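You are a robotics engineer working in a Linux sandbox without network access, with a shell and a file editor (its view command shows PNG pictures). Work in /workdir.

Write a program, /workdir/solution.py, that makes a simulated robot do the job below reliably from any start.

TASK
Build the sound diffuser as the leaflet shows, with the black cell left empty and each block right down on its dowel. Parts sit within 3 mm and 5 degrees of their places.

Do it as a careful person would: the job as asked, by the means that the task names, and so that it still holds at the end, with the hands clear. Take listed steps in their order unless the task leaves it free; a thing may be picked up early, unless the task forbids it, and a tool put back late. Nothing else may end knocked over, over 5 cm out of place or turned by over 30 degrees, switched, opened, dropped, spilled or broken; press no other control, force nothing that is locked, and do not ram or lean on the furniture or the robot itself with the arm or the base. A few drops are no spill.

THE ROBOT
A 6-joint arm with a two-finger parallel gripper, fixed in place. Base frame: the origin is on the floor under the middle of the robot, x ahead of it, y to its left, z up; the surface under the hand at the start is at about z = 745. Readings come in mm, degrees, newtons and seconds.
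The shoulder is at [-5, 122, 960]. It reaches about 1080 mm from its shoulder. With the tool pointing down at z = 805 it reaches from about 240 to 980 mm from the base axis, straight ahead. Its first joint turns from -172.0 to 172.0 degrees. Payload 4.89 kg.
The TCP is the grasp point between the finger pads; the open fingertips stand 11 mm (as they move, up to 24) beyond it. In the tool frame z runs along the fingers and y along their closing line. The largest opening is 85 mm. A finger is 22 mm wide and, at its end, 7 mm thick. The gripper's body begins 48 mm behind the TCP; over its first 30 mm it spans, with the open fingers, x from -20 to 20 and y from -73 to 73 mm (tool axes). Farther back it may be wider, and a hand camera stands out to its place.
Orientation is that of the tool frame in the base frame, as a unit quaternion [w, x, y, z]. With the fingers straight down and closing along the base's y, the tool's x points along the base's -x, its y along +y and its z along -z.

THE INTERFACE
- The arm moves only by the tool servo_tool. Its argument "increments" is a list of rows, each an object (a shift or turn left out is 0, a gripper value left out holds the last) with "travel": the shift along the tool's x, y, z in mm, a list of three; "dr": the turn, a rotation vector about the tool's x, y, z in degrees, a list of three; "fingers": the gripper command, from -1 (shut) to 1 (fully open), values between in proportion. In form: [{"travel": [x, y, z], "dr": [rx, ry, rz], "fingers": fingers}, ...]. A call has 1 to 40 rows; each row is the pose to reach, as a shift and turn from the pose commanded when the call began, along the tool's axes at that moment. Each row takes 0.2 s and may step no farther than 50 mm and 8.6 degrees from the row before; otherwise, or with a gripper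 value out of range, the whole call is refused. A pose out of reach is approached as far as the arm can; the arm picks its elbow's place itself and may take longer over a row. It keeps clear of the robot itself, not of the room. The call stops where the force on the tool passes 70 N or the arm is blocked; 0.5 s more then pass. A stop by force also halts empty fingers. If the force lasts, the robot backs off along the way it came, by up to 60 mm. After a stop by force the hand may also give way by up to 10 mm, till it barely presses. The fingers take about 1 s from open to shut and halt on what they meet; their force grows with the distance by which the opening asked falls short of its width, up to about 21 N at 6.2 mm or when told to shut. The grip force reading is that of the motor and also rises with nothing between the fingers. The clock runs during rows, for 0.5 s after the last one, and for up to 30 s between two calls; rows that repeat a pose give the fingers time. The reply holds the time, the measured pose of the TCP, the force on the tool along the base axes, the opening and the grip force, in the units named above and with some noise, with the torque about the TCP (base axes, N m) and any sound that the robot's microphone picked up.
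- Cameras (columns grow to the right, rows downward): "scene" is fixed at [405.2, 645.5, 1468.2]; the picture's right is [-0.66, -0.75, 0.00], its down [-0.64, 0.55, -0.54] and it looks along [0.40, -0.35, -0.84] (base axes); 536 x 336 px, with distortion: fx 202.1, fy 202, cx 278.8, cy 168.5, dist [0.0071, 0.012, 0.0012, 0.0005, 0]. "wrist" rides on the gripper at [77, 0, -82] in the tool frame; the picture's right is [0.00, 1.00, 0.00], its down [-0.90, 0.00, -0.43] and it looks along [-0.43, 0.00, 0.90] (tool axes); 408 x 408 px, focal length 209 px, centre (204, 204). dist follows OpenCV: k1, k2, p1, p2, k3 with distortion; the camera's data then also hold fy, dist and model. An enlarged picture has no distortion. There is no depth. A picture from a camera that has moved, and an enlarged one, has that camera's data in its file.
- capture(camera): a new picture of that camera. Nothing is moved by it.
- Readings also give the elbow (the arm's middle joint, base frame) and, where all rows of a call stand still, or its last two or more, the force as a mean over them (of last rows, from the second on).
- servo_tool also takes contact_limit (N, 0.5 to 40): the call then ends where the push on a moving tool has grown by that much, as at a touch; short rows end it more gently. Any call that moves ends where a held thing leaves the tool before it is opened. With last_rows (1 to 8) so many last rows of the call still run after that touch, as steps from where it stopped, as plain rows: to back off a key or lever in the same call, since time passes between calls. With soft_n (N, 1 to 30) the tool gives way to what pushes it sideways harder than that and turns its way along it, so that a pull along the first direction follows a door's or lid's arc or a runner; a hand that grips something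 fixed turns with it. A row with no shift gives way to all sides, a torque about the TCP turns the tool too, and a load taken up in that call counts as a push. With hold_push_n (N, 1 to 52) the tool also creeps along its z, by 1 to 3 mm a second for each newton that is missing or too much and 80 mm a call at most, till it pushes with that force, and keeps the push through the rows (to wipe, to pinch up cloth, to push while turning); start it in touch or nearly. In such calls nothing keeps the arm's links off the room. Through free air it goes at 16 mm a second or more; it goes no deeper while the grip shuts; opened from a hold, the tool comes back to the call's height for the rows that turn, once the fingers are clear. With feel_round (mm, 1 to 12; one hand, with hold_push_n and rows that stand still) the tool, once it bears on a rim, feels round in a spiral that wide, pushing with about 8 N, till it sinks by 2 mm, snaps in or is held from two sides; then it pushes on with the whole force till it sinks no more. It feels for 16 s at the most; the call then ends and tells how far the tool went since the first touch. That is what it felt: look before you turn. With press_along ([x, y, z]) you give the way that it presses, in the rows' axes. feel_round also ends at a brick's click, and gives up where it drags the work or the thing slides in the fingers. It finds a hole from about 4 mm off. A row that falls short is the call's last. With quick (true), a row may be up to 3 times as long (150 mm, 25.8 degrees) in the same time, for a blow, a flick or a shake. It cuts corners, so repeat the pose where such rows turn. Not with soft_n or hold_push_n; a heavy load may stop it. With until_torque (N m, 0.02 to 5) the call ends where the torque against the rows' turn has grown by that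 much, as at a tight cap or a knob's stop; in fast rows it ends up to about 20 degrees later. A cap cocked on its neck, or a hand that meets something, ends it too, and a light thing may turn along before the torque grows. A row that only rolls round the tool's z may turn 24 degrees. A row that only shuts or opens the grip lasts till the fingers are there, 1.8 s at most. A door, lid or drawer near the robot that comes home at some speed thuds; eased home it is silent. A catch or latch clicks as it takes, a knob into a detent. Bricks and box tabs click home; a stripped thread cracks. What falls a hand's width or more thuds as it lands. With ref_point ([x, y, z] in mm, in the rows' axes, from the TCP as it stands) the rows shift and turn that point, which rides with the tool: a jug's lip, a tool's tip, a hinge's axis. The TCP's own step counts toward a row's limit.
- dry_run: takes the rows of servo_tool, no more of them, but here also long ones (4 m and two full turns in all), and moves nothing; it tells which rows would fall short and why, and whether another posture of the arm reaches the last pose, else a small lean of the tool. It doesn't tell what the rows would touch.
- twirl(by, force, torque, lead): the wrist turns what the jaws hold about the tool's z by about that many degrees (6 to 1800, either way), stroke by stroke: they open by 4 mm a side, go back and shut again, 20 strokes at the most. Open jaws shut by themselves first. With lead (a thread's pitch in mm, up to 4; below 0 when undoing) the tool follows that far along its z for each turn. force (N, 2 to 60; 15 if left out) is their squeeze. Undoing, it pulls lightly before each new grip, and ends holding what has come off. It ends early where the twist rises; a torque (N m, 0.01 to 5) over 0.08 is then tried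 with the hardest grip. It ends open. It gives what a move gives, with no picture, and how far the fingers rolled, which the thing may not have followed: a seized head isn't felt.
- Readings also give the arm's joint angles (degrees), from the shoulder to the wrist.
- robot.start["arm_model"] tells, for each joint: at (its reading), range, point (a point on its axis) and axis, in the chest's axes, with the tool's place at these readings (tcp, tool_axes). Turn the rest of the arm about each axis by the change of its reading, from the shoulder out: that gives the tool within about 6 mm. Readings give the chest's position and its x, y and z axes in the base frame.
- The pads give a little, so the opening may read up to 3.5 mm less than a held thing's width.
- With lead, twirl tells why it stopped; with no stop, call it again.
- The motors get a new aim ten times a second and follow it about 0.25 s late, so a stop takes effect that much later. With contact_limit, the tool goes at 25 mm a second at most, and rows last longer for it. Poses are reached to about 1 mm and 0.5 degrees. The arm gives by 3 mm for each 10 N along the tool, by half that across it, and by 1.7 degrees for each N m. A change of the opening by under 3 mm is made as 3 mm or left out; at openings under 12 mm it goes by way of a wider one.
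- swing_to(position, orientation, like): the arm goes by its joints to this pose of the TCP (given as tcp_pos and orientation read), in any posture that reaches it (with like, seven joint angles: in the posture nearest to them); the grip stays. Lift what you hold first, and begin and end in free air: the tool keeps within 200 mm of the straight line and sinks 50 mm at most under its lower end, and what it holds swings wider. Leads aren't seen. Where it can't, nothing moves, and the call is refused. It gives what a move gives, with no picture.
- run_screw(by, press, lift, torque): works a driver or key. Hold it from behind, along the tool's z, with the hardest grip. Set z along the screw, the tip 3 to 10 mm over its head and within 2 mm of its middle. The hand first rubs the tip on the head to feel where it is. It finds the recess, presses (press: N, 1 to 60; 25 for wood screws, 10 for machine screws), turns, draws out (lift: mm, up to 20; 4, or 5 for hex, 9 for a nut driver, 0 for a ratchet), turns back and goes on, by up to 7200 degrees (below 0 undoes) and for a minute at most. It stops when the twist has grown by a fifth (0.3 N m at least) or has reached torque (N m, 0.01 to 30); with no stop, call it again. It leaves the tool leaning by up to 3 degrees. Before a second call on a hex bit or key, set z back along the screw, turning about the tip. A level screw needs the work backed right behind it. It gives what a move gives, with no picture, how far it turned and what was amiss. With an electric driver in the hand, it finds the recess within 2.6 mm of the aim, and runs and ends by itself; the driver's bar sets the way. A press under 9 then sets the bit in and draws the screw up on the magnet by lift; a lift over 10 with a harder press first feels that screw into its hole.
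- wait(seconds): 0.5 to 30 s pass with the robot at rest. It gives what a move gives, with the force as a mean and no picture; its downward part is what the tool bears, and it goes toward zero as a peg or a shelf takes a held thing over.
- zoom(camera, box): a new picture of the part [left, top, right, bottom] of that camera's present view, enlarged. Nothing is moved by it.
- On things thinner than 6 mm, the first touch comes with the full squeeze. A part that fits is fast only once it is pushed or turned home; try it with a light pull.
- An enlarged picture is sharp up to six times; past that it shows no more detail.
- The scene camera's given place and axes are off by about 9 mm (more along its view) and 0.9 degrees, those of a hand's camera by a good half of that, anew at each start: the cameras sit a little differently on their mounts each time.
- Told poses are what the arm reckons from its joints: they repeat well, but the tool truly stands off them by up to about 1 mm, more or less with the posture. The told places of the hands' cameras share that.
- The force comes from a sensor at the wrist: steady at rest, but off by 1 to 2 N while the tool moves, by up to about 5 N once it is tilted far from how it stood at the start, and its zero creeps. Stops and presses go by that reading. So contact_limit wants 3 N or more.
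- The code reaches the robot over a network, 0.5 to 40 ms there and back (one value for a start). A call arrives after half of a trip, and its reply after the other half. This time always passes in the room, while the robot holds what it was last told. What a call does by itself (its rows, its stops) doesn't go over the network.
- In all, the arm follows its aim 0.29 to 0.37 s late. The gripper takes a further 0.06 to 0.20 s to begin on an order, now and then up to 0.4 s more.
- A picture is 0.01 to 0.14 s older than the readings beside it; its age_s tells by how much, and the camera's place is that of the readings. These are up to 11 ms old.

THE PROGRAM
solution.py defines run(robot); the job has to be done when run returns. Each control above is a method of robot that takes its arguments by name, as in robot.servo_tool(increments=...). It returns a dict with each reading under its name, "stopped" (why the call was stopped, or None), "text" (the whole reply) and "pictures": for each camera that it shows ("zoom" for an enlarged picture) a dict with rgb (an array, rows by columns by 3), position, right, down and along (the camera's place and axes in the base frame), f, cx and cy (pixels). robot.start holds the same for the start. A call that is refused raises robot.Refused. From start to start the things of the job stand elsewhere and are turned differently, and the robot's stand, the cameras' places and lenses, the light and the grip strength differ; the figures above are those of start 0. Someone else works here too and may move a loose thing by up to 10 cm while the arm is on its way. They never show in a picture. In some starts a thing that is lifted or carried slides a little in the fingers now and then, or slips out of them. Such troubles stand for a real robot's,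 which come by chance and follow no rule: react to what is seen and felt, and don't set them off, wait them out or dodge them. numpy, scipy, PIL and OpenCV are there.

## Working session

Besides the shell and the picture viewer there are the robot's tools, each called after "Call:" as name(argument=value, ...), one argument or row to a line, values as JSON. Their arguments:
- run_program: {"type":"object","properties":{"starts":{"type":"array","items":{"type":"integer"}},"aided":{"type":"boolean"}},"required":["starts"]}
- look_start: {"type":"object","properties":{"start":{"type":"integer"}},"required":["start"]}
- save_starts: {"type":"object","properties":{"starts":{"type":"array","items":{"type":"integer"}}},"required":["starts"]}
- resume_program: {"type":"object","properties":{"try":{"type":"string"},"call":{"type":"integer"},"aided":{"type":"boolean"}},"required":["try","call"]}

Start 0 reads:
t: 0.0
tcp_pos: [385.7, 325.3, 1010.9]
orientation: [0.0, 0.0, 1.0, 0.0]
force: [0.0, 0.0, 0.0]
ft_torque: [0.0, 0.0, 0.0]
finger_gap: 85.1
grasp_force: 0.0
joint angles: [28.0, -3.9, 0.0, 113.4, 109.5, 90.0, 28.0]
elbow: [31.1, -8.1, 1383.9]
chest position: [0.1, -0.0, 960.0]
chest axes: [[1.0, 0.0, 0.0], [0.0, 1.0, 0.0], [0.0, 0.0, 1.0]]
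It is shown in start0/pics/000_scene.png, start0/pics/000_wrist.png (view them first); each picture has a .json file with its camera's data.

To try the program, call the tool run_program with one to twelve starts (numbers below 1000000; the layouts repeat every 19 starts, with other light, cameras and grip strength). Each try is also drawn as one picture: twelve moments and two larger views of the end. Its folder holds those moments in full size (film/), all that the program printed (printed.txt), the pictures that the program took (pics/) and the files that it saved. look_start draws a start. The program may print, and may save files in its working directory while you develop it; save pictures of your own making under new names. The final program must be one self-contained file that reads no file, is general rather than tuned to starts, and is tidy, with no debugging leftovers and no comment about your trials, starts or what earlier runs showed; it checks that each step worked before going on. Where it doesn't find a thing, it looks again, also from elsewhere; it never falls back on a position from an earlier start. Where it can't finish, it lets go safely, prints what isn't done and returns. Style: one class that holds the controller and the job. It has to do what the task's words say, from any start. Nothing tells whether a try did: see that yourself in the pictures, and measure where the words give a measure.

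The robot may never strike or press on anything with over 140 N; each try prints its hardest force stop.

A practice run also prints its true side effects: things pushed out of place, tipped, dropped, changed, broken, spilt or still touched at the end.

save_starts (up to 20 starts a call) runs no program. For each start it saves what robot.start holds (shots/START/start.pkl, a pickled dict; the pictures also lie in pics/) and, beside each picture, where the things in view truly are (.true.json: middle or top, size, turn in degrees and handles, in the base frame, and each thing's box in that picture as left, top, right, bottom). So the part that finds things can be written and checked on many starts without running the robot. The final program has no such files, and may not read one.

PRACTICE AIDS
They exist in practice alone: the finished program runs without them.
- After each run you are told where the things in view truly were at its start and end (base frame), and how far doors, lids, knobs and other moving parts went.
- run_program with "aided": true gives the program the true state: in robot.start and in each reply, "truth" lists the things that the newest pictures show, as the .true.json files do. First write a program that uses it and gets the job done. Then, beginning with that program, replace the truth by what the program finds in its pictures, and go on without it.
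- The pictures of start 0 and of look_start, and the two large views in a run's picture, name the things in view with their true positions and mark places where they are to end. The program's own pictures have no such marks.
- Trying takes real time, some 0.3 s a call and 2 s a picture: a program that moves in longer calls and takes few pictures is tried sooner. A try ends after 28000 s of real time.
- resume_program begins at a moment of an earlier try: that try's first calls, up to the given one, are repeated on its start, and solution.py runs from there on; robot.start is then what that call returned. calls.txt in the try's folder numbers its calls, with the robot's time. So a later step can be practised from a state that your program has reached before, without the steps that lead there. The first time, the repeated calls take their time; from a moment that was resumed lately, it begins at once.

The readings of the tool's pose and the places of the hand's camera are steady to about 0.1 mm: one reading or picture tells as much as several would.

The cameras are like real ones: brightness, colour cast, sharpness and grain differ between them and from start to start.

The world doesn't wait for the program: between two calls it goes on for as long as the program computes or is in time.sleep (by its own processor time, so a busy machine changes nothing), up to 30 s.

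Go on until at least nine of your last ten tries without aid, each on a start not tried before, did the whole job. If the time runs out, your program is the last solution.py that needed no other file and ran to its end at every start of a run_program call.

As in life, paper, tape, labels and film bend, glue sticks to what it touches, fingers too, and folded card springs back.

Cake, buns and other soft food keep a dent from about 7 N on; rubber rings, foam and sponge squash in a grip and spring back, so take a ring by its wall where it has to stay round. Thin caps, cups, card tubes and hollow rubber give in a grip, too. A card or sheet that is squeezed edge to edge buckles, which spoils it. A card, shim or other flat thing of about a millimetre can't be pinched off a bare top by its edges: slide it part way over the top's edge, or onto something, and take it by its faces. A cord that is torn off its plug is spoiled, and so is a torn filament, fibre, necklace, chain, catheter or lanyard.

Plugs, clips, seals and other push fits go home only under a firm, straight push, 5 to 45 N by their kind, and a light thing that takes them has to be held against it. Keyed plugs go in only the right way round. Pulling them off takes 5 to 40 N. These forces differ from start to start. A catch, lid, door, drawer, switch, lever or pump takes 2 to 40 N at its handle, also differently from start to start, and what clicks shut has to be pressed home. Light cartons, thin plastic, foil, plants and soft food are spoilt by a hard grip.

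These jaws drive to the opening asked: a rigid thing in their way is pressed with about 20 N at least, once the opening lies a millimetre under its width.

```bash
cd /workdir; ls -laR . | head -50; cat start0/pics/*.json; nproc; python3 -V
```

```text
.:
total 16
drwxr-xr-x  4 agent agent 4096 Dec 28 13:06 .
drwxr-xr-x 22 root  root  4096 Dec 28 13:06 ..
drwxr-xr-x  2 agent agent 4096 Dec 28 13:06 pics
drwxr-xr-x  3 agent agent 4096 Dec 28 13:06 start0

./pics:
total 8
drwxr-xr-x 2 agent agent 4096 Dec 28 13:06 .
drwxr-xr-x 4 agent agent 4096 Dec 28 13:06 ..

./start0:
total 12
drwxr-xr-x 3 agent agent 4096 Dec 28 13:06 .
drwxr-xr-x 4 agent agent 4096 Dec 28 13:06 ..
drwxr-xr-x 2 agent agent 4096 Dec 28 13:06 pics

./start0/pics:
total 560
drwxr-xr-x 2 agent agent   4096 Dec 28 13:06 .
drwxr-xr-x 3 agent agent   4096 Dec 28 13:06 ..
-rw-r--r-- 1 agent agent    272 Jan  1  1970 000_scene.json
-rw-r--r-- 1 agent agent 320521 Jan  1  1970 000_scene.png
-rw-r--r-- 1 agent agent    194 Jan  1  1970 000_wrist.json
-rw-r--r-- 1 agent agent 230229 Jan  1  1970 000_wrist.png
{"position": [405.2, 645.5, 1468.2], "right": [-0.6575, -0.7534, 0.0], "down": [-0.6356, 0.5548, -0.5369], "along": [0.4045, -0.353, -0.8437], "f": 202.1, "cx": 278.8, "cy": 168.5, "fy": 202.0, "dist": [0.0071, 0.012, 0.0012, 0.0005, 0], "model": "radial", "age_s": 0.024}{"position": [308.4, 325.3, 1092.5], "right": [0.0017, 1.0, 0.0005], "down": [0.9019, -0.0017, 0.4321], "along": [0.4321, -0.0004, -0.9019], "f": 208.6, "cx": 204.0, "cy": 204.0, "age_s": 0.052}2
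Python 3.13.15
```

View /workdir/start0/pics/000_scene.png

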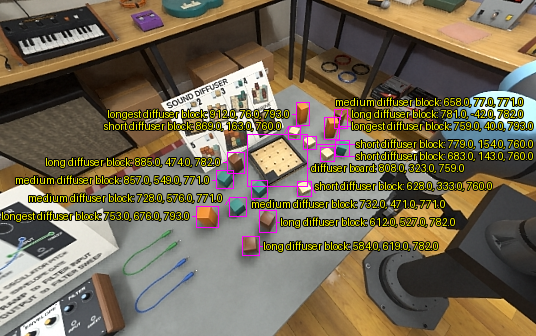

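View /workdir/start0/pics/000_wrist.png

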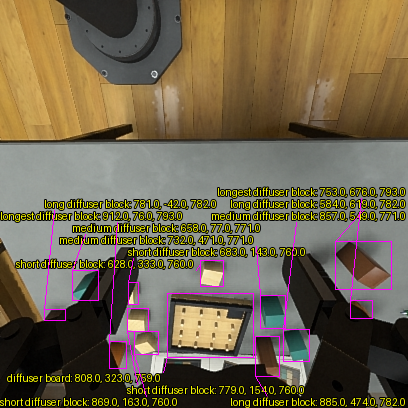

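Call:
save_starts(
  starts=[0,1,2,3,4,5,6,7,8,9,10,11,12,13,14,15,16,17,18],
)

```text
shots/0: start.pkl, pics/000_scene.true.json, pics/000_wrist.true.json
shots/1: start.pkl, pics/000_scene.true.json, pics/000_wrist.true.json
shots/2: start.pkl, pics/000_scene.true.json, pics/000_wrist.true.json
shots/3: start.pkl, pics/000_scene.true.json, pics/000_wrist.true.json
shots/4: start.pkl, pics/000_scene.true.json, pics/000_wrist.true.json
shots/5: start.pkl, pics/000_scene.true.json, pics/000_wrist.true.json
shots/6: start.pkl, pics/000_scene.true.json, pics/000_wrist.true.json
shots/7: start.pkl, pics/000_scene.true.json, pics/000_wrist.true.json
shots/8: start.pkl, pics/000_scene.true.json, pics/000_wrist.true.json
shots/9: start.pkl, pics/000_scene.true.json, pics/000_wrist.true.json
shots/10: start.pkl, pics/000_scene.true.json, pics/000_wrist.true.json
shots/11: start.pkl, pics/000_scene.true.json, pics/000_wrist.true.json
shots/12: start.pkl, pics/000_scene.true.json, pics/000_wrist.true.json
shots/13: start.pkl, pics/000_scene.true.json, pics/000_wrist.true.json
shots/14: start.pkl, pics/000_scene.true.json, pics/000_wrist.true.json
shots/15: start.pkl, pics/000_scene.true.json, pics/000_wrist.true.json
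shots/16: start.pkl, pics/000_scene.true.json, pics/000_wrist.true.json
shots/17: start.pkl, pics/000_scene.true.json, pics/000_wrist.true.json
shots/18: start.pkl, pics/000_scene.true.json, pics/000_wrist.true.json
```

Call:
look_start(
  start=1,
)

```text
t: 0.0
tcp_pos: [264.5, 482.5, 1090.2]
orientation: [0.001, 0.001, 1.0, -0.001]
force: [0.0, 0.0, 0.0]
ft_torque: [0.0, 0.0, 0.0]
finger_gap: 85.1
grasp_force: 0.0
joint angles: [52.3, 2.5, 0.0, 95.1, 97.6, 90.1, 52.4]
elbow: [66.0, 19.0, 1385.2]
chest position: [-0.2, 0.0, 960.1]
chest axes: [[1.0, 0.0, 0.0], [0.0, 1.0, 0.0], [0.0, 0.0, 1.0]]
pictures: runs/002_start1/pics/000_scene.png, runs/002_start1/pics/000_wrist.png
```

```bash
cd /workdir; ls -R shots/0 runs | head -40; cat shots/0/pics/000_scene.true.json; echo; python3 -c "
import pickle
d=pickle.load(open('shots/0/start.pkl','rb'))
for k,v in d.items():
    if k=='pictures':
        for c,p in v.items(): print(c,{a:(b.shape if a=='rgb' else b) for a,b in p.items()})
    else: print(k,v)
"
```

```text
runs:
002_start1

runs/002_start1:
pics

runs/002_start1/pics:
000_scene.json
000_scene.png
000_wrist.json
000_wrist.png

shots/0:
pics
start.pkl

shots/0/pics:
000_scene.json
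000_scene.png
000_scene.true.json
000_wrist.json
000_wrist.png
000_wrist.true.json
{"time_s": 0.0, "things": [{"name": "diffuser board", "centre": [808.0, 323.0, 759.0], "size": [189.0, 189.0, 29.0], "yaw": -98.0, "tilt": 0, "foot_top_z": [745.0, 774.0], "box": [247, 134, 307, 186]}, {"name": "short diffuser block", "centre": [628.0, 333.0, 760.0], "size": [40.0, 40.0, 30.0], "yaw": -103.0, "tilt": 0, "foot_top_z": [745.0, 775.0], "box": [297, 181, 311, 196]}, {"name": "short diffuser block", "centre": [683.0, 143.0, 760.0], "size": [40.0, 40.0, 30.0], "yaw": -95.0, "tilt": 0, "foot_top_z": [745.0, 775.0], "box": [320, 147, 334, 161]}, {"name": "medium diffuser block", "centre": [732.0, 471.0, 771.0], "size": [40.0, 40.0, 52.0], "yaw": -85.0, "tilt": 0, "foot_top_z": [745.0, 797.0], "box": [251, 180, 267, 198]}, {"name": "short diffuser block", "centre": [779.0, 154.0, 760.0], "size": [40.0, 40.0, 30.0], "yaw": -96.0, "tilt": 0, "foot_top_z": [745.0, 775.0], "box": [303, 136, 316, 149]}, {"name": "long diffuser block", "centre": [885.0, 474.0, 782.0], "size": [40.0, 40.0, 74.0], "yaw": -86.0, "tilt": 0, "foot_top_z": [745.0, 819.0], "box": [227, 152, 244, 173]}, {"name": "short diffuser block", "centre": [869.0, 163.0, 760.0], "size": [40.0, 40.0, 30.0], "yaw": -155.0, "tilt": 0, "foot_top_z": [745.0, 775.0], "box": [288, 126, 300, 139]}, {"name": "long diffuser block", "centre": [612.0, 527.0, 782.0], "size": [40.0, 40.0, 74.0], "yaw": -71.0, "tilt": 0, "foot_top_z": [745.0, 819.0], "box": [259, 210, 276, 232]}, {"name": "medium diffuser block", "centre": [658.0, 77.0, 771.0], "size": [40.0, 40.0, 52.0], "yaw": 25.0, "tilt": 0, "foot_top_z": [745.0, 797.0], "box": [335, 140, 349, 156]}, {"name": "medium diffuser block", "centre": [728.0, 576.0, 771.0], "size": [40.0, 40.0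, 52.0], "yaw": -88.0, "tilt": 0, "foot_top_z": [745.0, 797.0], "box": [229, 197, 246, 216]}, {"name": "longest diffuser block", "centre": [759.0, 40.0, 793.0], "size": [40.0, 40.0, 96.0], "yaw": -125.0, "tilt": 0, "foot_top_z": [745.0, 841.0], "box": [324, 117, 339, 139]}, {"name": "medium diffuser block", "centre": [857.0, 549.0, 771.0], "size": [40.0, 40.0, 52.0], "yaw": -71.0, "tilt": 0, "foot_top_z": [745.0, 797.0], "box": [216, 170, 233, 188]}, {"name": "longest diffuser block", "centre": [912.0, 76.0, 793.0], "size": [40.0, 40.0, 96.0], "yaw": -104.0, "tilt": 0, "foot_top_z": [745.0, 841.0], "box": [296, 102, 309, 125]}, {"name": "long diffuser block", "centre": [584.0, 619.0, 782.0], "size": [40.0, 40.0, 74.0], "yaw": -32.0, "tilt": 0, "foot_top_z": [745.0, 819.0], "box": [242, 236, 259, 255]}, {"name": "long diffuser block", "centre": [781.0, -42.0, 782.0], "size": [40.0, 40.0, 74.0], "yaw": -84.0, "tilt": 0, "foot_top_z": [745.0, 819.0], "box": [334, 109, 347, 128]}, {"name": "longest diffuser block", "centre": [753.0, 676.0, 793.0], "size": [40.0, 40.0, 96.0], "yaw": -131.0, "tilt": 0, "foot_top_z": [745.0, 841.0], "box": [196, 206, 218, 227]}]}
stopped None
text t: 0.0
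tcp_pos: [385.7, 325.3, 1010.9]
orientation: [0.0, 0.0, 1.0, 0.0]
force: [0.0, 0.0, 0.0]
ft_torque: [0.0, 0.0, 0.0]
finger_gap: 85.1
grasp_force: 0.0
joint angles: [28.0, -3.9, 0.0, 113.4, 109.5, 90.0, 28.0]
elbow: [31.1, -8.1, 1383.9]
chest position: [0.1, -0.0, 960.0]
chest axes: [[1.0, 0.0, 0.0], [0.0, 1.0, 0.0], [0.0, 0.0, 1.0]]
t 0.0
tcp_pos [385.7, 325.3, 1010.9]
orientation [0.0, 0.0, 1.0, 0.0]
force [0.0, 0.0, 0.0]
ft_torque [0.0, 0.0, 0.0]
finger_gap 85.1
grasp_force 0.0
joint angles [28.0, -3.9, 0.0, 113.4, 109.5, 90.0, 28.0]
elbow [31.1, -8.1, 1383.9]
chest position [0.1, -0.0, 960.0]
chest axes [[1.0, 0.0, 0.0], [0.0, 1.0, 0.0], [0.0, 0.0, 1.0]]
scene {'position': array([ 405.2,  645.5, 1468.2]), 'right': array([-0.6575, -0.7534,  0.    ]), 'down': array([-0.6356,  0.5548, -0.5369]), 'along': array([ 0.4045, -0.353 , -0.8437]), 'f': 202.1, 'cx': 278.8, 'cy': 168.5, 'fy': 202.0, 'dist': array([0.0071, 0.012 , 0.0012, 0.0005, 0.    ]), 'model': 'radial', 'age_s': 0.024, 'rgb': (336, 536, 3)}
wrist {'position': array([ 308.4,  325.3, 1092.5]), 'right': array([1.7e-03, 1.0e+00, 5.0e-04]), 'down': array([ 0.9019, -0.0017,  0.4321]), 'along': array([ 4.321e-01, -4.000e-04, -9.019e-01]), 'f': 208.6, 'cx': 204.0, 'cy': 204.0, 'age_s': 0.052, 'rgb': (408, 408, 3)}
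arm_model {'at': [28.02, -3.93, 0.0, 113.44, 109.49, 89.97, 28.02], 'range': [[-170.0, 170.0], [-95.0, 112.0], [0.0, 0.0], [2.0, 164.0], [-66.0, 273.0], [-170.0, 170.0], [-175.0, 175.0]], 'point': [[60.0, 0.0, 0.0], [-4.8, 121.8, 0.0], [-4.8, 121.8, 0.0], [31.0, -7.5, 424.0], [357.2, 166.1, 293.1], [297.5, 278.2, 293.1], [385.8, 325.2, 193.1]], 'axis': [[0.0, 0.0, 1.0], [-0.4698, 0.8828, 0.0], [0.0, 0.0, 0.0], [-0.4698, 0.8828, 0.0], [0.4698, -0.8828, 0.0], [-0.8828, -0.4698, 0.0003], [-0.0004, 0.0003, -1.0]], 'slides': [False, False, False, False, False, False, False], 'tcp': [385.7, 325.2, 51.0], 'tool_axes': [[-1.0, 0.0, 0.0004], [0.0, 1.0, 0.0003], [-0.0004, 0.0003, -1.0]]}
```

View /workdir/runs/002_start1/pics/000_scene.png

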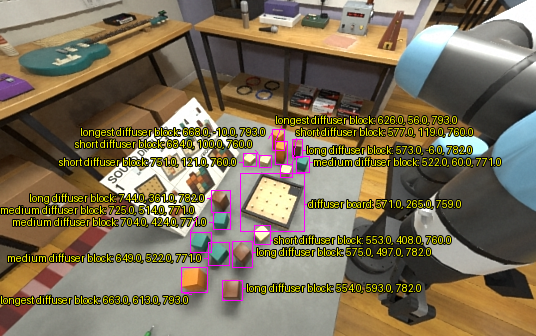

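```bash
cd /workdir; cat > summ.py <<'E'
import json,pickle,numpy as np
for s in range(19):
    d=pickle.load(open(f'shots/{s}/start.pkl','rb'))
    th={}
    for c in ('scene','wrist'):
        for t in json.load(open(f'shots/{s}/pics/000_{c}.true.json'))['things']:
            th[(t['name'],tuple(t['centre']))]=t
    th=list(th.values())
    from collections import Counter
    b=[t for t in th if 'board' in t['name']][0]
    bl=[t for t in th if 'block' in t['name']]
    P=np.array([t['centre'][:2] for t in bl])
    D=np.linalg.norm(P[:,None]-P[None],axis=2)+np.eye(len(P))*1e4
    print(s,'tcp',d['tcp_pos'],'board',b['centre'],b['size'],b['yaw'],b['foot_top_z'],dict(Counter((t['name'].split()[0],tuple(t['size'])) for t in bl)))
    print('    mind',D.min().round(),'r',np.linalg.norm(P,axis=1).min().round(),np.linalg.norm(P,axis=1).max().round(),'x',P[:,0].min(),P[:,0].max(),'y',P[:,1].min(),P[:,1].max(),set(t['tilt'] for t in bl),set(t['name'] for t in th if 'diffuser' not in t['name']), 'cam',d['pictures']['scene']['position'],d['pictures']['scene']['rgb'].shape,d['pictures']['scene']['f'],d['pictures']['wrist']['f'],d['arm_model']['point'][0], d['chest position'])
E
python3 summ.py
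python3 -c "
import pickle,cv2,numpy as np
ims=[cv2.cvtColor(pickle.load(open(f'shots/{s}/start.pkl','rb'))['pictures']['scene']['rgb'],cv2.COLOR_RGB2BGR) for s in range(19)]
ims=[cv2.resize(i,(536,336)) for i in ims]+[np.zeros((336,536,3),np.uint8)]*5
cv2.imwrite('pics/m1.png',np.vstack([np.hstack(ims[r*3:r*3+3]) for r in range(0,4)]))
cv2.imwrite('pics/m2.png',np.vstack([np.hstack(ims[r*3:r*3+3]) for r in range(4,7)]))
"
cat > solution.py <<'E'
def run(robot):
    robot.zoom(camera='scene', box=[150,60,290,190])
    robot.zoom(camera='scene', box=[235,120,320,200])
    robot.zoom(camera='scene', box=[180,90,370,270])
    robot.zoom(camera='wrist', box=[150,270,270,390])
    robot.servo_tool(increments=[{"travel":[-40*i,0,-8*i],"dr":[0,0,0]} for i in range(1,11)])
    r=robot.capture(camera='wrist')
    print(r['text'])
    r=robot.zoom(camera='wrist', box=[100,100,300,300])
    print(r['text'], {k:(v if k!='rgb' else v.shape) for k,v in r['pictures']['zoom'].items()})
    robot.servo_tool(increments=[{"travel":[8*i,0,0],"dr":[0,-5*i,0]} for i in range(1,11)])
    r=robot.capture(camera='wrist')
    print(r['text'])
    r=robot.zoom(camera='wrist', box=[100,100,300,300])
E
```

```text
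0 tcp [385.7, 325.3, 1010.9] board [808.0, 323.0, 759.0] [189.0, 189.0, 29.0] -98.0 [745.0, 774.0] {('short', (40.0, 40.0, 30.0)): 4, ('medium', (40.0, 40.0, 52.0)): 4, ('long', (40.0, 40.0, 74.0)): 4, ('longest', (40.0, 40.0, 96.0)): 3}
    mind 71.0 r 662.0 1018.0 x 584.0 912.0 y -42.0 676.0 {0} set() cam [ 405.2  645.5 1468.2] (336, 536, 3) 202.1 208.6 [60.0, 0.0, 0.0] [0.1, -0.0, 960.0]
1 tcp [264.5, 482.5, 1090.2] board [571.0, 265.0, 759.0] [189.0, 189.0, 29.0] 1.0 [745.0, 774.0] {('short', (40.0, 40.0, 30.0)): 4, ('medium', (40.0, 40.0, 52.0)): 4, ('long', (40.0, 40.0, 74.0)): 4, ('longest', (40.0, 40.0, 96.0)): 3}
    mind 70.0 r 525.0 903.0 x 522.0 751.0 y -10.0 613.0 {0} set() cam [ 403.2  642.7 1470. ] (336, 536, 3) 202.2 208.6 [60.0, 0.0, 0.0] [-0.2, 0.0, 960.1]
2 tcp [379.9, 433.0, 1015.6] board [759.0, 258.0, 759.0] [189.0, 189.0, 29.0] -84.0 [745.0, 774.0] {('short', (40.0, 40.0, 30.0)): 4, ('medium', (40.0, 40.0, 52.0)): 4, ('long', (40.0, 40.0, 74.0)): 4, ('longest', (40.0, 40.0, 96.0)): 3}
    mind 70.0 r 554.0 998.0 x 490.0 857.0 y 13.0 634.0 {0} set() cam [ 400.9  499.1 1466.3] (336, 536, 3) 178.2 208.6 [60.0, 0.0, 0.0] [0.0, 0.1, 959.8]
3 tcp [587.3, 34.0, 1021.0] board [740.0, 263.0, 759.0] [189.0, 189.0, 29.0] 84.0 [745.0, 774.0] {('short', (40.0, 40.0, 30.0)): 4, ('medium', (40.0, 40.0, 52.0)): 4, ('long', (40.0, 40.0, 74.0)): 4, ('longest', (40.0, 40.0, 96.0)): 3}
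    mind 69.0 r 456.0 1039.0 x 445.0 890.0 y -104.0 637.0 {0} set() cam [ 405.6  495.2 1309.6] (336, 536, 3) 226.2 208.6 [60.0, 0.0, 0.0] [-0.1, -0.0, 960.1]
4 tcp [574.5, 276.5, 1085.6] board [659.0, 224.0, 759.0] [189.0, 189.0, 29.0] -84.0 [745.0, 774.0] {('short', (40.0, 40.0, 30.0)): 4, ('medium', (40.0, 40.0, 52.0)): 4, ('long', (40.0, 40.0, 74.0)): 4, ('longest', (40.0, 40.0, 96.0)): 3}
    mind 67.0 r 471.0 889.0 x 469.0 829.0 y -99.0 529.0 {0} set() cam [  59.8  493.9 1313.4] (336, 536, 3) 204.9 208.6 [60.0, 0.0, 0.0] [-0.0, 0.1, 960.1]
5 tcp [448.1, 227.8, 1020.2] board [758.0, -118.0, 759.0] [189.0, 189.0, 29.0] -166.0 [745.0, 774.0] {('short', (40.0, 40.0, 30.0)): 4, ('medium', (40.0, 40.0, 52.0)): 4, ('long', (40.0, 40.0, 74.0)): 4, ('longest', (40.0, 40.0, 96.0)): 3}
    mind 68.0 r 636.0 1009.0 x 596.0 1005.0 y -441.0 205.0 {0} set() cam [ 223.8 -491.2 1311.6] (336, 536, 3) 209.5 208.6 [60.0, 0.0, 0.0] [-0.2, -0.1, 959.9]
6 tcp [439.1, -249.7, 1051.4] board [554.0, -456.0, 759.0] [189.0, 189.0, 29.0] -66.0 [745.0, 774.0] {('short', (40.0, 40.0, 30.0)): 4, ('medium', (40.0, 40.0, 52.0)): 4, ('long', (40.0, 40.0, 74.0)): 4, ('longest', (40.0, 40.0, 96.0)): 3}
    mind 65.0 r 535.0 875.0 x 244.0 843.0 y -688.0 -141.0 {0} set() cam [ 226.4 -646.6 1309.5] (336, 536, 3) 213.1 208.6 [60.0, 0.0, 0.0] [0.1, 0.1, 959.9]
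7 tcp [421.8, 309.7, 984.6] board [758.0, 303.0, 759.0] [189.0, 189.0, 29.0] -91.0 [745.0, 774.0] {('short', (40.0, 40.0, 30.0)): 4, ('medium', (40.0, 40.0, 52.0)): 4, ('long', (40.0, 40.0, 74.0)): 4, ('longest', (40.0, 40.0, 96.0)): 3}
    mind 71.0 r 502.0 992.0 x 486.0 810.0 y 25.0 609.0 {0} set() cam [  57.2 -492.  1472.2] (336, 536, 3) 244.9 208.6 [60.0, 0.0, 0.0] [0.0, -0.0, 960.1]
8 tcp [414.5, -147.1, 1080.5] board [594.0, 254.0, 759.0] [189.0, 189.0, 29.0] -4.0 [745.0, 774.0] {('short', (40.0, 40.0, 30.0)): 4, ('medium', (40.0, 40.0, 52.0)): 4, ('long', (40.0, 40.0, 74.0)): 4, ('longest', (40.0, 40.0, 96.0)): 3}
    mind 78.0 r 569.0 1007.0 x 539.0 854.0 y -53.0 614.0 {0} set() cam [  58.1  491.9 1314.4] (336, 536, 3) 220.0 208.6 [60.0, 0.0, 0.0] [0.1, -0.1, 959.9]
9 tcp [461.4, 411.8, 1059.4] board [614.0, 322.0, 759.0] [189.0, 189.0, 29.0] -94.0 [745.0, 774.0] {('short', (40.0, 40.0, 30.0)): 4, ('medium', (40.0, 40.0, 52.0)): 4, ('long', (40.0, 40.0, 74.0)): 4, ('longest', (40.0, 40.0, 96.0)): 3}
    mind 67.0 r 465.0 958.0 x 464.0 850.0 y 31.0 660.0 {0} set() cam [ 403.9 -492.1 1470.7] (336, 536, 3) 249.6 208.6 [60.0, 0.0, 0.0] [-0.0, 0.1, 959.8]
10 tcp [426.7, 365.9, 1066.2] board [676.0, 290.0, 759.0] [189.0, 189.0, 29.0] -90.0 [745.0, 774.0] {('short', (40.0, 40.0, 30.0)): 4, ('medium', (40.0, 40.0, 52.0)): 4, ('long', (40.0, 40.0, 74.0)): 4, ('longest', (40.0, 40.0, 96.0)): 3}
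    mind 72.0 r 471.0 935.0 x 468.0 790.0 y -57.0 644.0 {0} set() cam [  56.9  642.4 1311.5] (336, 536, 3) 254.1 208.6 [60.0, 0.0, 0.0] [-0.1, 0.1, 960.2]
11 tcp [460.4, 444.7, 1074.2] board [644.0, 306.0, 759.0] [189.0, 189.0, 29.0] -5.0 [745.0, 774.0] {('short', (40.0, 40.0, 30.0)): 4, ('medium', (40.0, 40.0, 52.0)): 4, ('long', (40.0, 40.0, 74.0)): 4, ('longest', (40.0, 40.0, 96.0)): 3}
    mind 73.0 r 477.0 967.0 x 456.0 795.0 y 16.0 709.0 {0} set() cam [  61.5  497.4 1315.1] (336, 536, 3) 211.3 208.6 [60.0, 0.0, 0.0] [-0.0, 0.1, 959.9]
12 tcp [475.9, -91.0, 1056.6] board [575.0, -529.0, 759.0] [189.0, 189.0, 29.0] -135.0 [745.0, 774.0] {('short', (40.0, 40.0, 30.0)): 4, ('medium', (40.0, 40.0, 52.0)): 4, ('long', (40.0, 40.0, 74.0)): 4, ('longest', (40.0, 40.0, 96.0)): 3}
    mind 65.0 r 566.0 910.0 x 291.0 851.0 y -774.0 -272.0 {0} set() cam [ 221.1 -495.6 1467.1] (336, 536, 3) 181.2 208.6 [60.0, 0.0, 0.0] [-0.1, 0.0, 959.9]
13 tcp [408.8, 411.3, 1077.0] board [670.0, 283.0, 759.0] [189.0, 189.0, 29.0] -85.0 [745.0, 774.0] {('short', (40.0, 40.0, 30.0)): 4, ('medium', (40.0, 40.0, 52.0)): 4, ('long', (40.0, 40.0, 74.0)): 4, ('longest', (40.0, 40.0, 96.0)): 3}
    mind 69.0 r 445.0 906.0 x 444.0 735.0 y -51.0 585.0 {0} set() cam [  53.4  641.5 1310.1] (336, 536, 3) 223.9 208.6 [60.0, 0.0, 0.0] [0.1, 0.0, 960.0]
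14 tcp [567.9, -103.5, 1069.9] board [669.0, 318.0, 759.0] [189.0, 189.0, 29.0] -80.0 [745.0, 774.0] {('short', (40.0, 40.0, 30.0)): 4, ('medium', (40.0, 40.0, 52.0)): 4, ('long', (40.0, 40.0, 74.0)): 4, ('longest', (40.0, 40.0, 96.0)): 3}
    mind 71.0 r 507.0 1061.0 x 505.0 922.0 y -26.0 665.0 {0} set() cam [ 406.7  644.5 1310.6] (336, 536, 3) 220.5 208.6 [60.0, 0.0, 0.0] [0.2, 0.0, 959.9]
15 tcp [516.2, 213.7, 1089.0] board [260.0, 629.0, 759.0] [189.0, 189.0, 29.0] 176.0 [745.0, 774.0] {('short', (40.0, 40.0, 30.0)): 4, ('medium', (40.0, 40.0, 52.0)): 4, ('long', (40.0, 40.0, 74.0)): 4, ('longest', (40.0, 40.0, 96.0)): 3}
    mind 74.0 r 605.0 989.0 x 1.0 610.0 y 566.0 862.0 {0} set() cam [ 398.5  649.1 1466.3] (336, 536, 3) 178.2 208.6 [60.0, 0.0, 0.0] [-0.0, -0.0, 959.9]
16 tcp [604.2, -16.4, 1037.5] board [603.0, 414.0, 759.0] [189.0, 189.0, 29.0] 134.0 [745.0, 774.0] {('short', (40.0, 40.0, 30.0)): 4, ('medium', (40.0, 40.0, 52.0)): 4, ('long', (40.0, 40.0, 74.0)): 4, ('longest', (40.0, 40.0, 96.0)): 3}
    mind 67.0 r 626.0 952.0 x 368.0 913.0 y 166.0 804.0 {0} set() cam [ 222.1  646.1 1467. ] (336, 536, 3) 178.2 208.6 [60.0, 0.0, 0.0] [0.0, 0.1, 960.2]
17 tcp [531.8, 363.2, 1051.2] board [716.0, 275.0, 759.0] [189.0, 189.0, 29.0] -102.0 [745.0, 774.0] {('short', (40.0, 40.0, 30.0)): 4, ('medium', (40.0, 40.0, 52.0)): 4, ('long', (40.0, 40.0, 74.0)): 4, ('longest', (40.0, 40.0, 96.0)): 3}
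    mind 68.0 r 552.0 974.0 x 506.0 809.0 y -104.0 607.0 {0} set() cam [ 226.5  495.5 1309. ] (336, 536, 3) 220.7 208.6 [60.0, 0.0, 0.0] [-0.0, -0.1, 960.0]
18 tcp [290.6, 462.5, 1006.1] board [655.0, 251.0, 759.0] [189.0, 189.0, 29.0] -180.0 [745.0, 774.0] {('short', (40.0, 40.0, 30.0)): 4, ('medium', (40.0, 40.0, 52.0)): 4, ('long', (40.0, 40.0, 74.0)): 4, ('longest', (40.0, 40.0, 96.0)): 3}
    mind 68.0 r 460.0 940.0 x 416.0 772.0 y -20.0 636.0 {0} set() cam [ 402.5  643.5 1309.3] (336, 536, 3) 272.9 208.6 [60.0, 0.0, 0.0] [0.1, 0.0, 960.0]
```

Call:
run_program(
  starts=[0],
  aided=true,
)

```text
start 0: the program ran to its end; ended at 5 s after 10 calls; force stops 0; side effects: none; picture: runs/003_start0/film.png
truly, at the start (base frame, mm): diffuser board middle [808.0, 323.0, 759.0], turned -98.0 degrees; short diffuser block middle [628.0, 333.0, 760.0], turned -103.0 degrees; short diffuser block middle [683.0, 143.0, 760.0], turned -95.0 degrees; medium diffuser block middle [732.0, 471.0, 771.0], turned -85.0 degrees; short diffuser block middle [779.0, 154.0, 760.0], turned -96.0 degrees; long diffuser block middle [885.0, 474.0, 782.0], turned -86.0 degrees; short diffuser block middle [869.0, 163.0, 760.0], turned -155.0 degrees; long diffuser block middle [612.0, 527.0, 782.0], turned -71.0 degrees; medium diffuser block middle [658.0, 77.0, 771.0], turned 25.0 degrees; medium diffuser block middle [728.0, 576.0, 771.0], turned -88.0 degrees; longest diffuser block middle [759.0, 40.0, 793.0], turned -125.0 degrees; medium diffuser block middle [857.0, 549.0, 771.0], turned -71.0 degrees; longest diffuser block middle [912.0, 76.0, 793.0], turned -104.0 degrees; long diffuser block middle [584.0, 619.0, 782.0], turned -32.0 degrees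; long diffuser block middle [781.0, -42.0, 782.0], turned -84.0 degrees; longest diffuser block middle [753.0, 676.0, 793.0], turned -131.0 degrees
truly, at the end (base frame, mm): diffuser board middle [808.0, 323.0, 759.0], turned -98.0 degrees; short diffuser block middle [628.0, 333.0, 760.0], turned -103.0 degrees; short diffuser block middle [683.0, 143.0, 760.0], turned -95.0 degrees; medium diffuser block middle [732.0, 471.0, 771.0], turned -85.0 degrees; short diffuser block middle [779.0, 154.0, 760.0], turned -96.0 degrees; long diffuser block middle [885.0, 474.0, 782.0], turned -86.0 degrees; short diffuser block middle [869.0, 163.0, 760.0], turned -155.0 degrees; long diffuser block middle [612.0, 527.0, 782.0], turned -71.0 degrees; medium diffuser block middle [658.0, 77.0, 771.0], turned 25.0 degrees; medium diffuser block middle [728.0, 576.0, 771.0], turned -88.0 degrees; longest diffuser block middle [759.0, 40.0, 793.0], turned -125.0 degrees; medium diffuser block middle [857.0, 549.0, 771.0], turned -71.0 degrees; longest diffuser block middle [912.0, 76.0, 793.0], turned -104.0 degrees; long diffuser block middle [584.0, 619.0, 782.0], turned -32.0 degrees; longest diffuser block middle [753.0, 676.0, 793.0], turned -131.0 degrees; leaflet middle [1038.0, 378.0, 878.0], turned -92.0 degrees
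taken
2.04 times; it has an f, cx and cy of its own {'position': array([ 709. ,  325.5, 1172.5]), 'right': array([1.7e-03, 1.0e+00, 1.0e-04]), 'down': array([ 0.9026, -0.0017,  0.4304]), 'along': array([ 4.304e-01, -8.000e-04, -9.026e-01]), 'f': 425.6, 'cx': 212.2, 'cy': 212.2, 'age_s': 0.049, 'rgb': (408, 408, 3)}
taken
```

View /workdir/pics/m1.png

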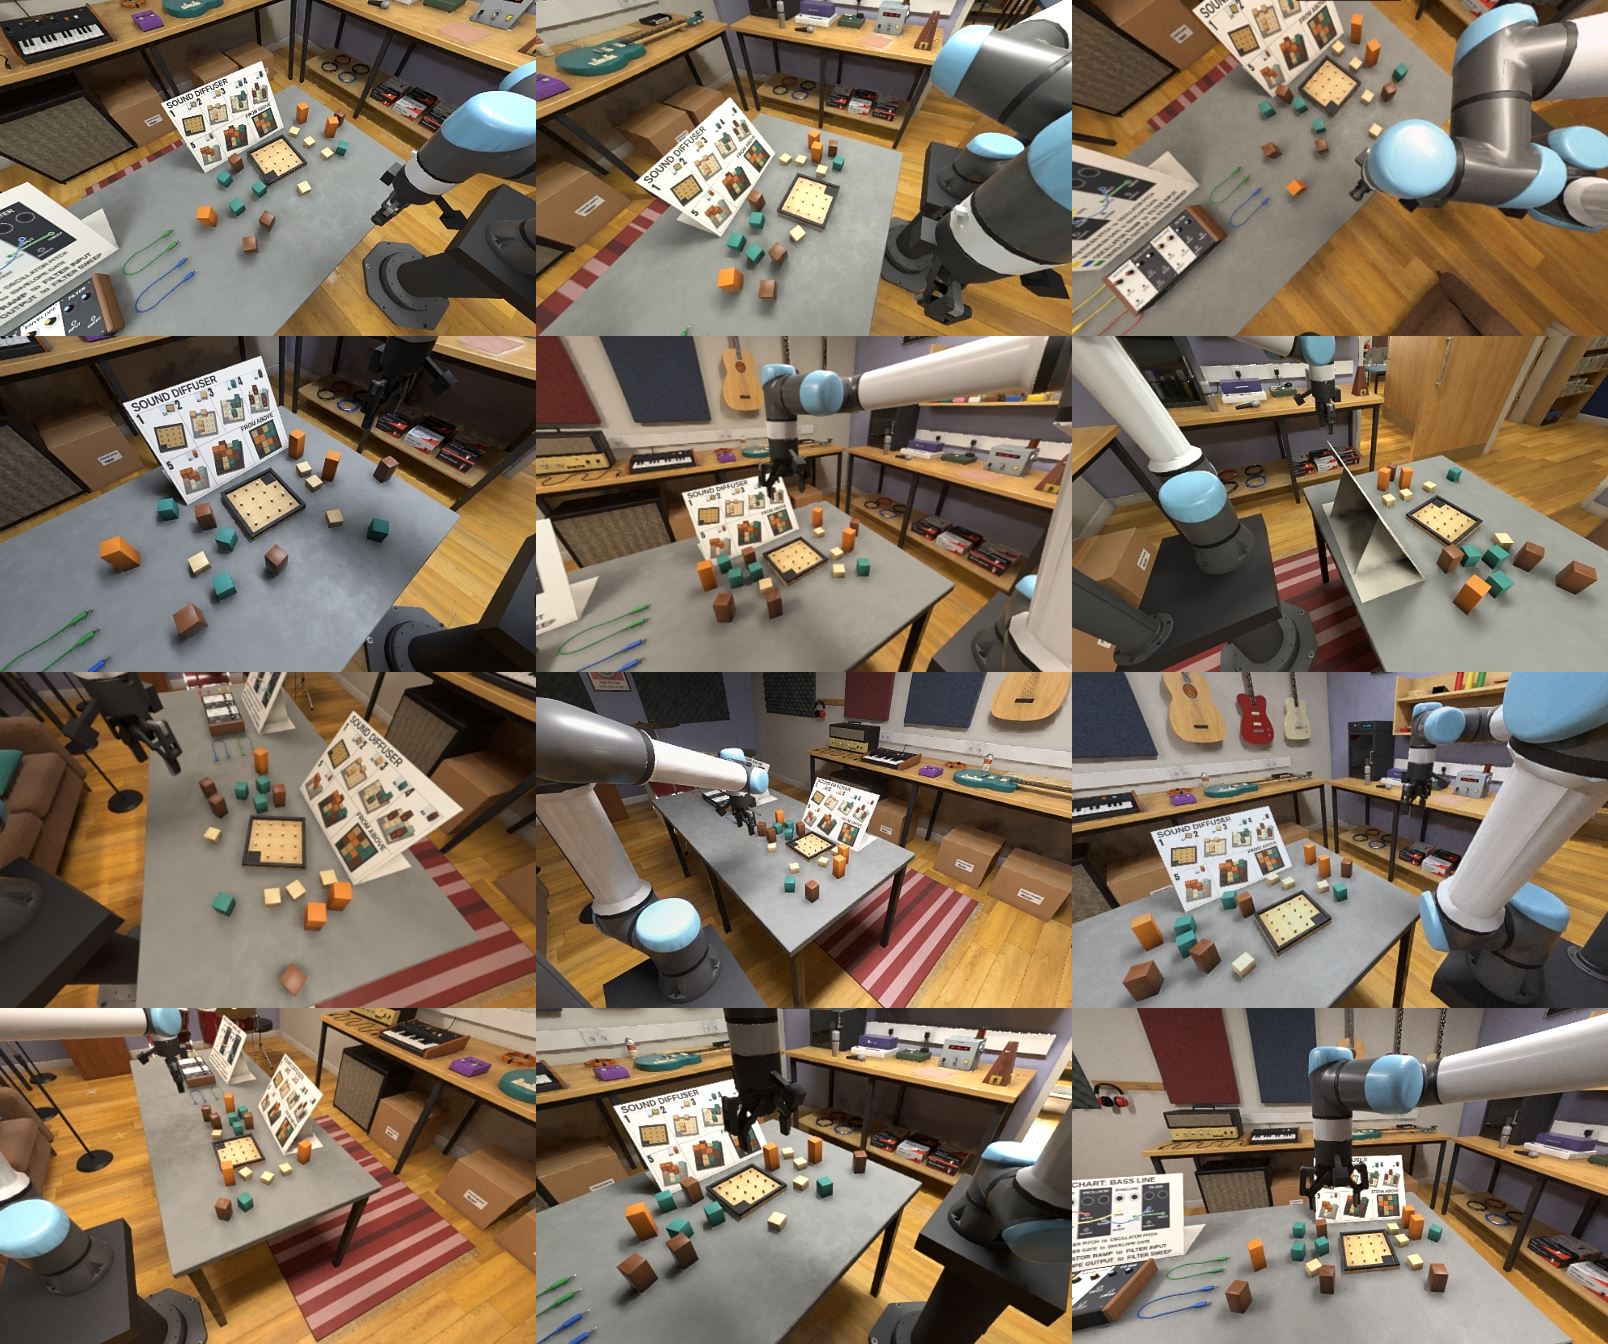

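View /workdir/pics/m2.png

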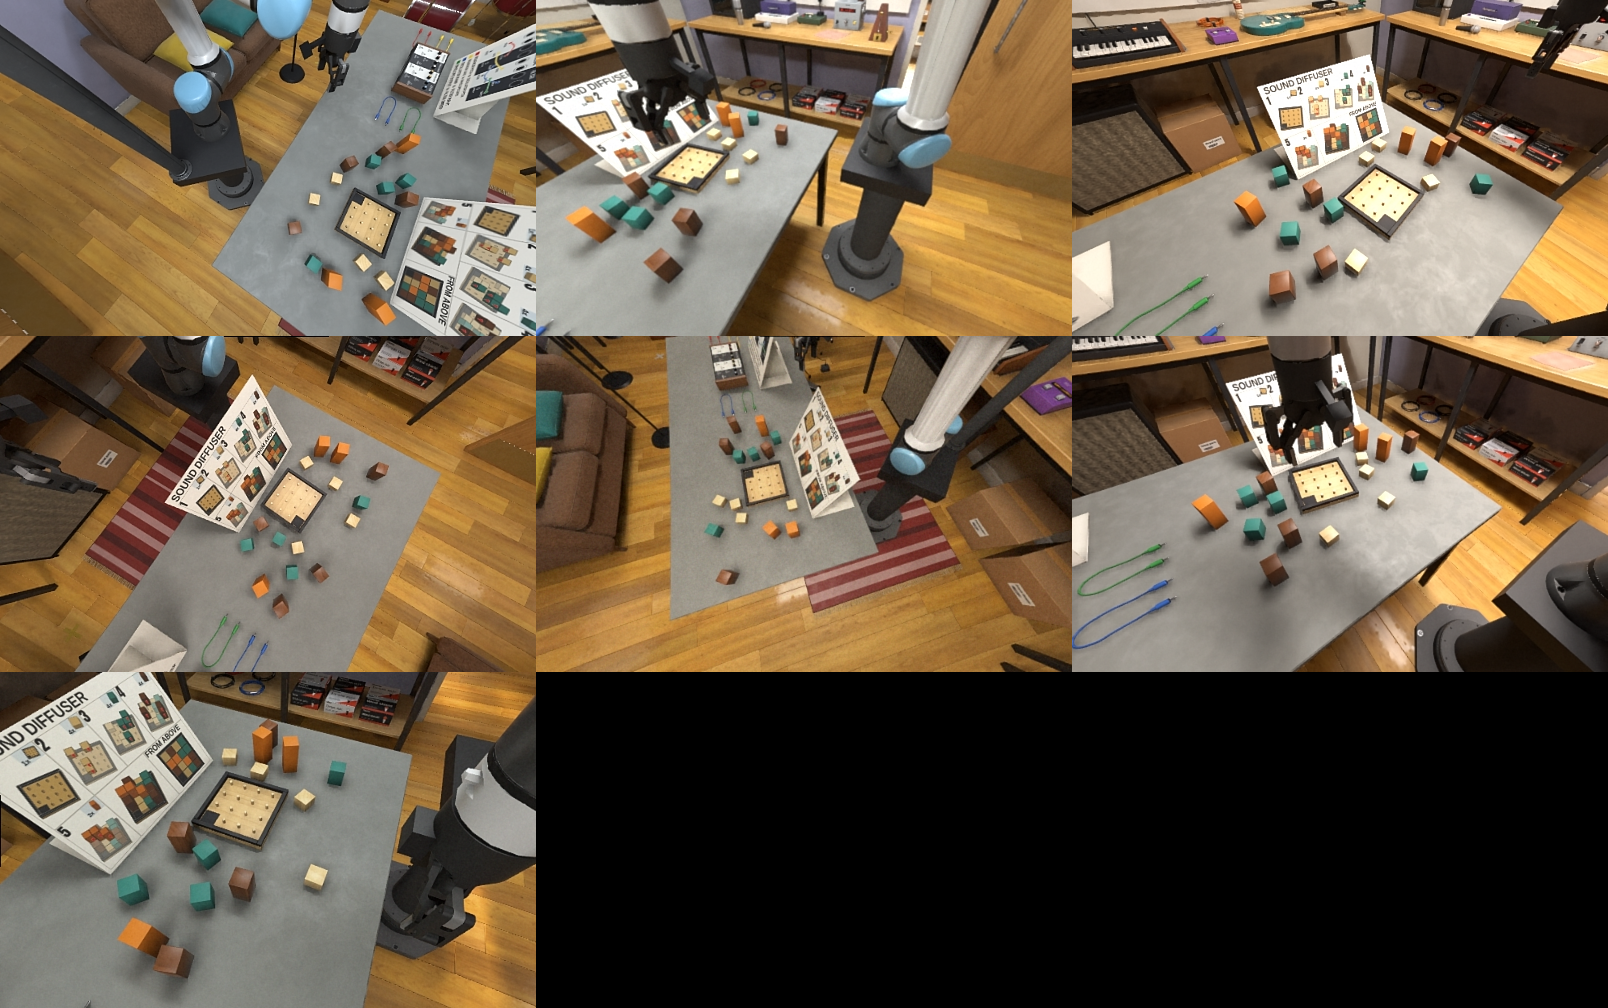

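```bash
cd /workdir; ls runs/003_start0 runs/003_start0/pics; cat runs/003_start0/printed.txt | head -30; cat runs/003_start0/calls.txt; python3 -c "
import cv2,glob,numpy as np
fs=sorted(glob.glob('runs/003_start0/pics/*.png'))
ims=[]
for f in fs[2:]:
    i=cv2.imread(f); print(f,i.shape)
    c=np.zeros((540,540,3),np.uint8); s=min(540/i.shape[0],540/i.shape[1]); i=cv2.resize(i,None,fx=s,fy=s); c[:i.shape[0],:i.shape[1]]=i[:540,:540]; ims.append(c)
while len(ims)%3: ims.append(ims[0]*0)
cv2.imwrite('pics/m.png',np.vstack([np.hstack(ims[r*3:r*3+3]) for r in range(len(ims)//3)]))
"
```

```text
runs/003_start0:
calls.txt
film
film.png
pics
printed.txt
solution.py

runs/003_start0/pics:
000_scene.json
000_scene.png
000_wrist.json
000_wrist.png
001_zoom.json
001_zoom.png
002_zoom.json
002_zoom.png
003_zoom.json
003_zoom.png
004_zoom.json
004_zoom.png
006_wrist.json
006_wrist.png
007_zoom.json
007_zoom.png
010_wrist.json
010_wrist.png
011_zoom.json
011_zoom.png
taken
2.04 times; it has an f, cx and cy of its own {'position': array([ 709. ,  325.5, 1172.5]), 'right': array([1.7e-03, 1.0e+00, 1.0e-04]), 'down': array([ 0.9026, -0.0017,  0.4304]), 'along': array([ 4.304e-01, -8.000e-04, -9.026e-01]), 'f': 425.6, 'cx': 212.2, 'cy': 212.2, 'age_s': 0.049, 'rgb': (408, 408, 3)}
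taken
1 0.0 s zoom
2 0.0 s zoom
3 0.0 s zoom
4 0.0 s zoom
5 2.7 s servo_tool
6 2.7 s capture
7 2.7 s zoom
8 5.3 s servo_tool
9 5.3 s capture
10 5.4 s zoom
runs/003_start0/pics/001_zoom.png (332, 536, 3)
runs/003_start0/pics/002_zoom.png (332, 536, 3)
runs/003_start0/pics/003_zoom.png (332, 536, 3)
runs/003_start0/pics/004_zoom.png (408, 408, 3)
runs/003_start0/pics/006_wrist.png (408, 408, 3)
runs/003_start0/pics/007_zoom.png (408, 408, 3)
runs/003_start0/pics/010_wrist.png (408, 408, 3)
runs/003_start0/pics/011_zoom.png (408, 408, 3)
```

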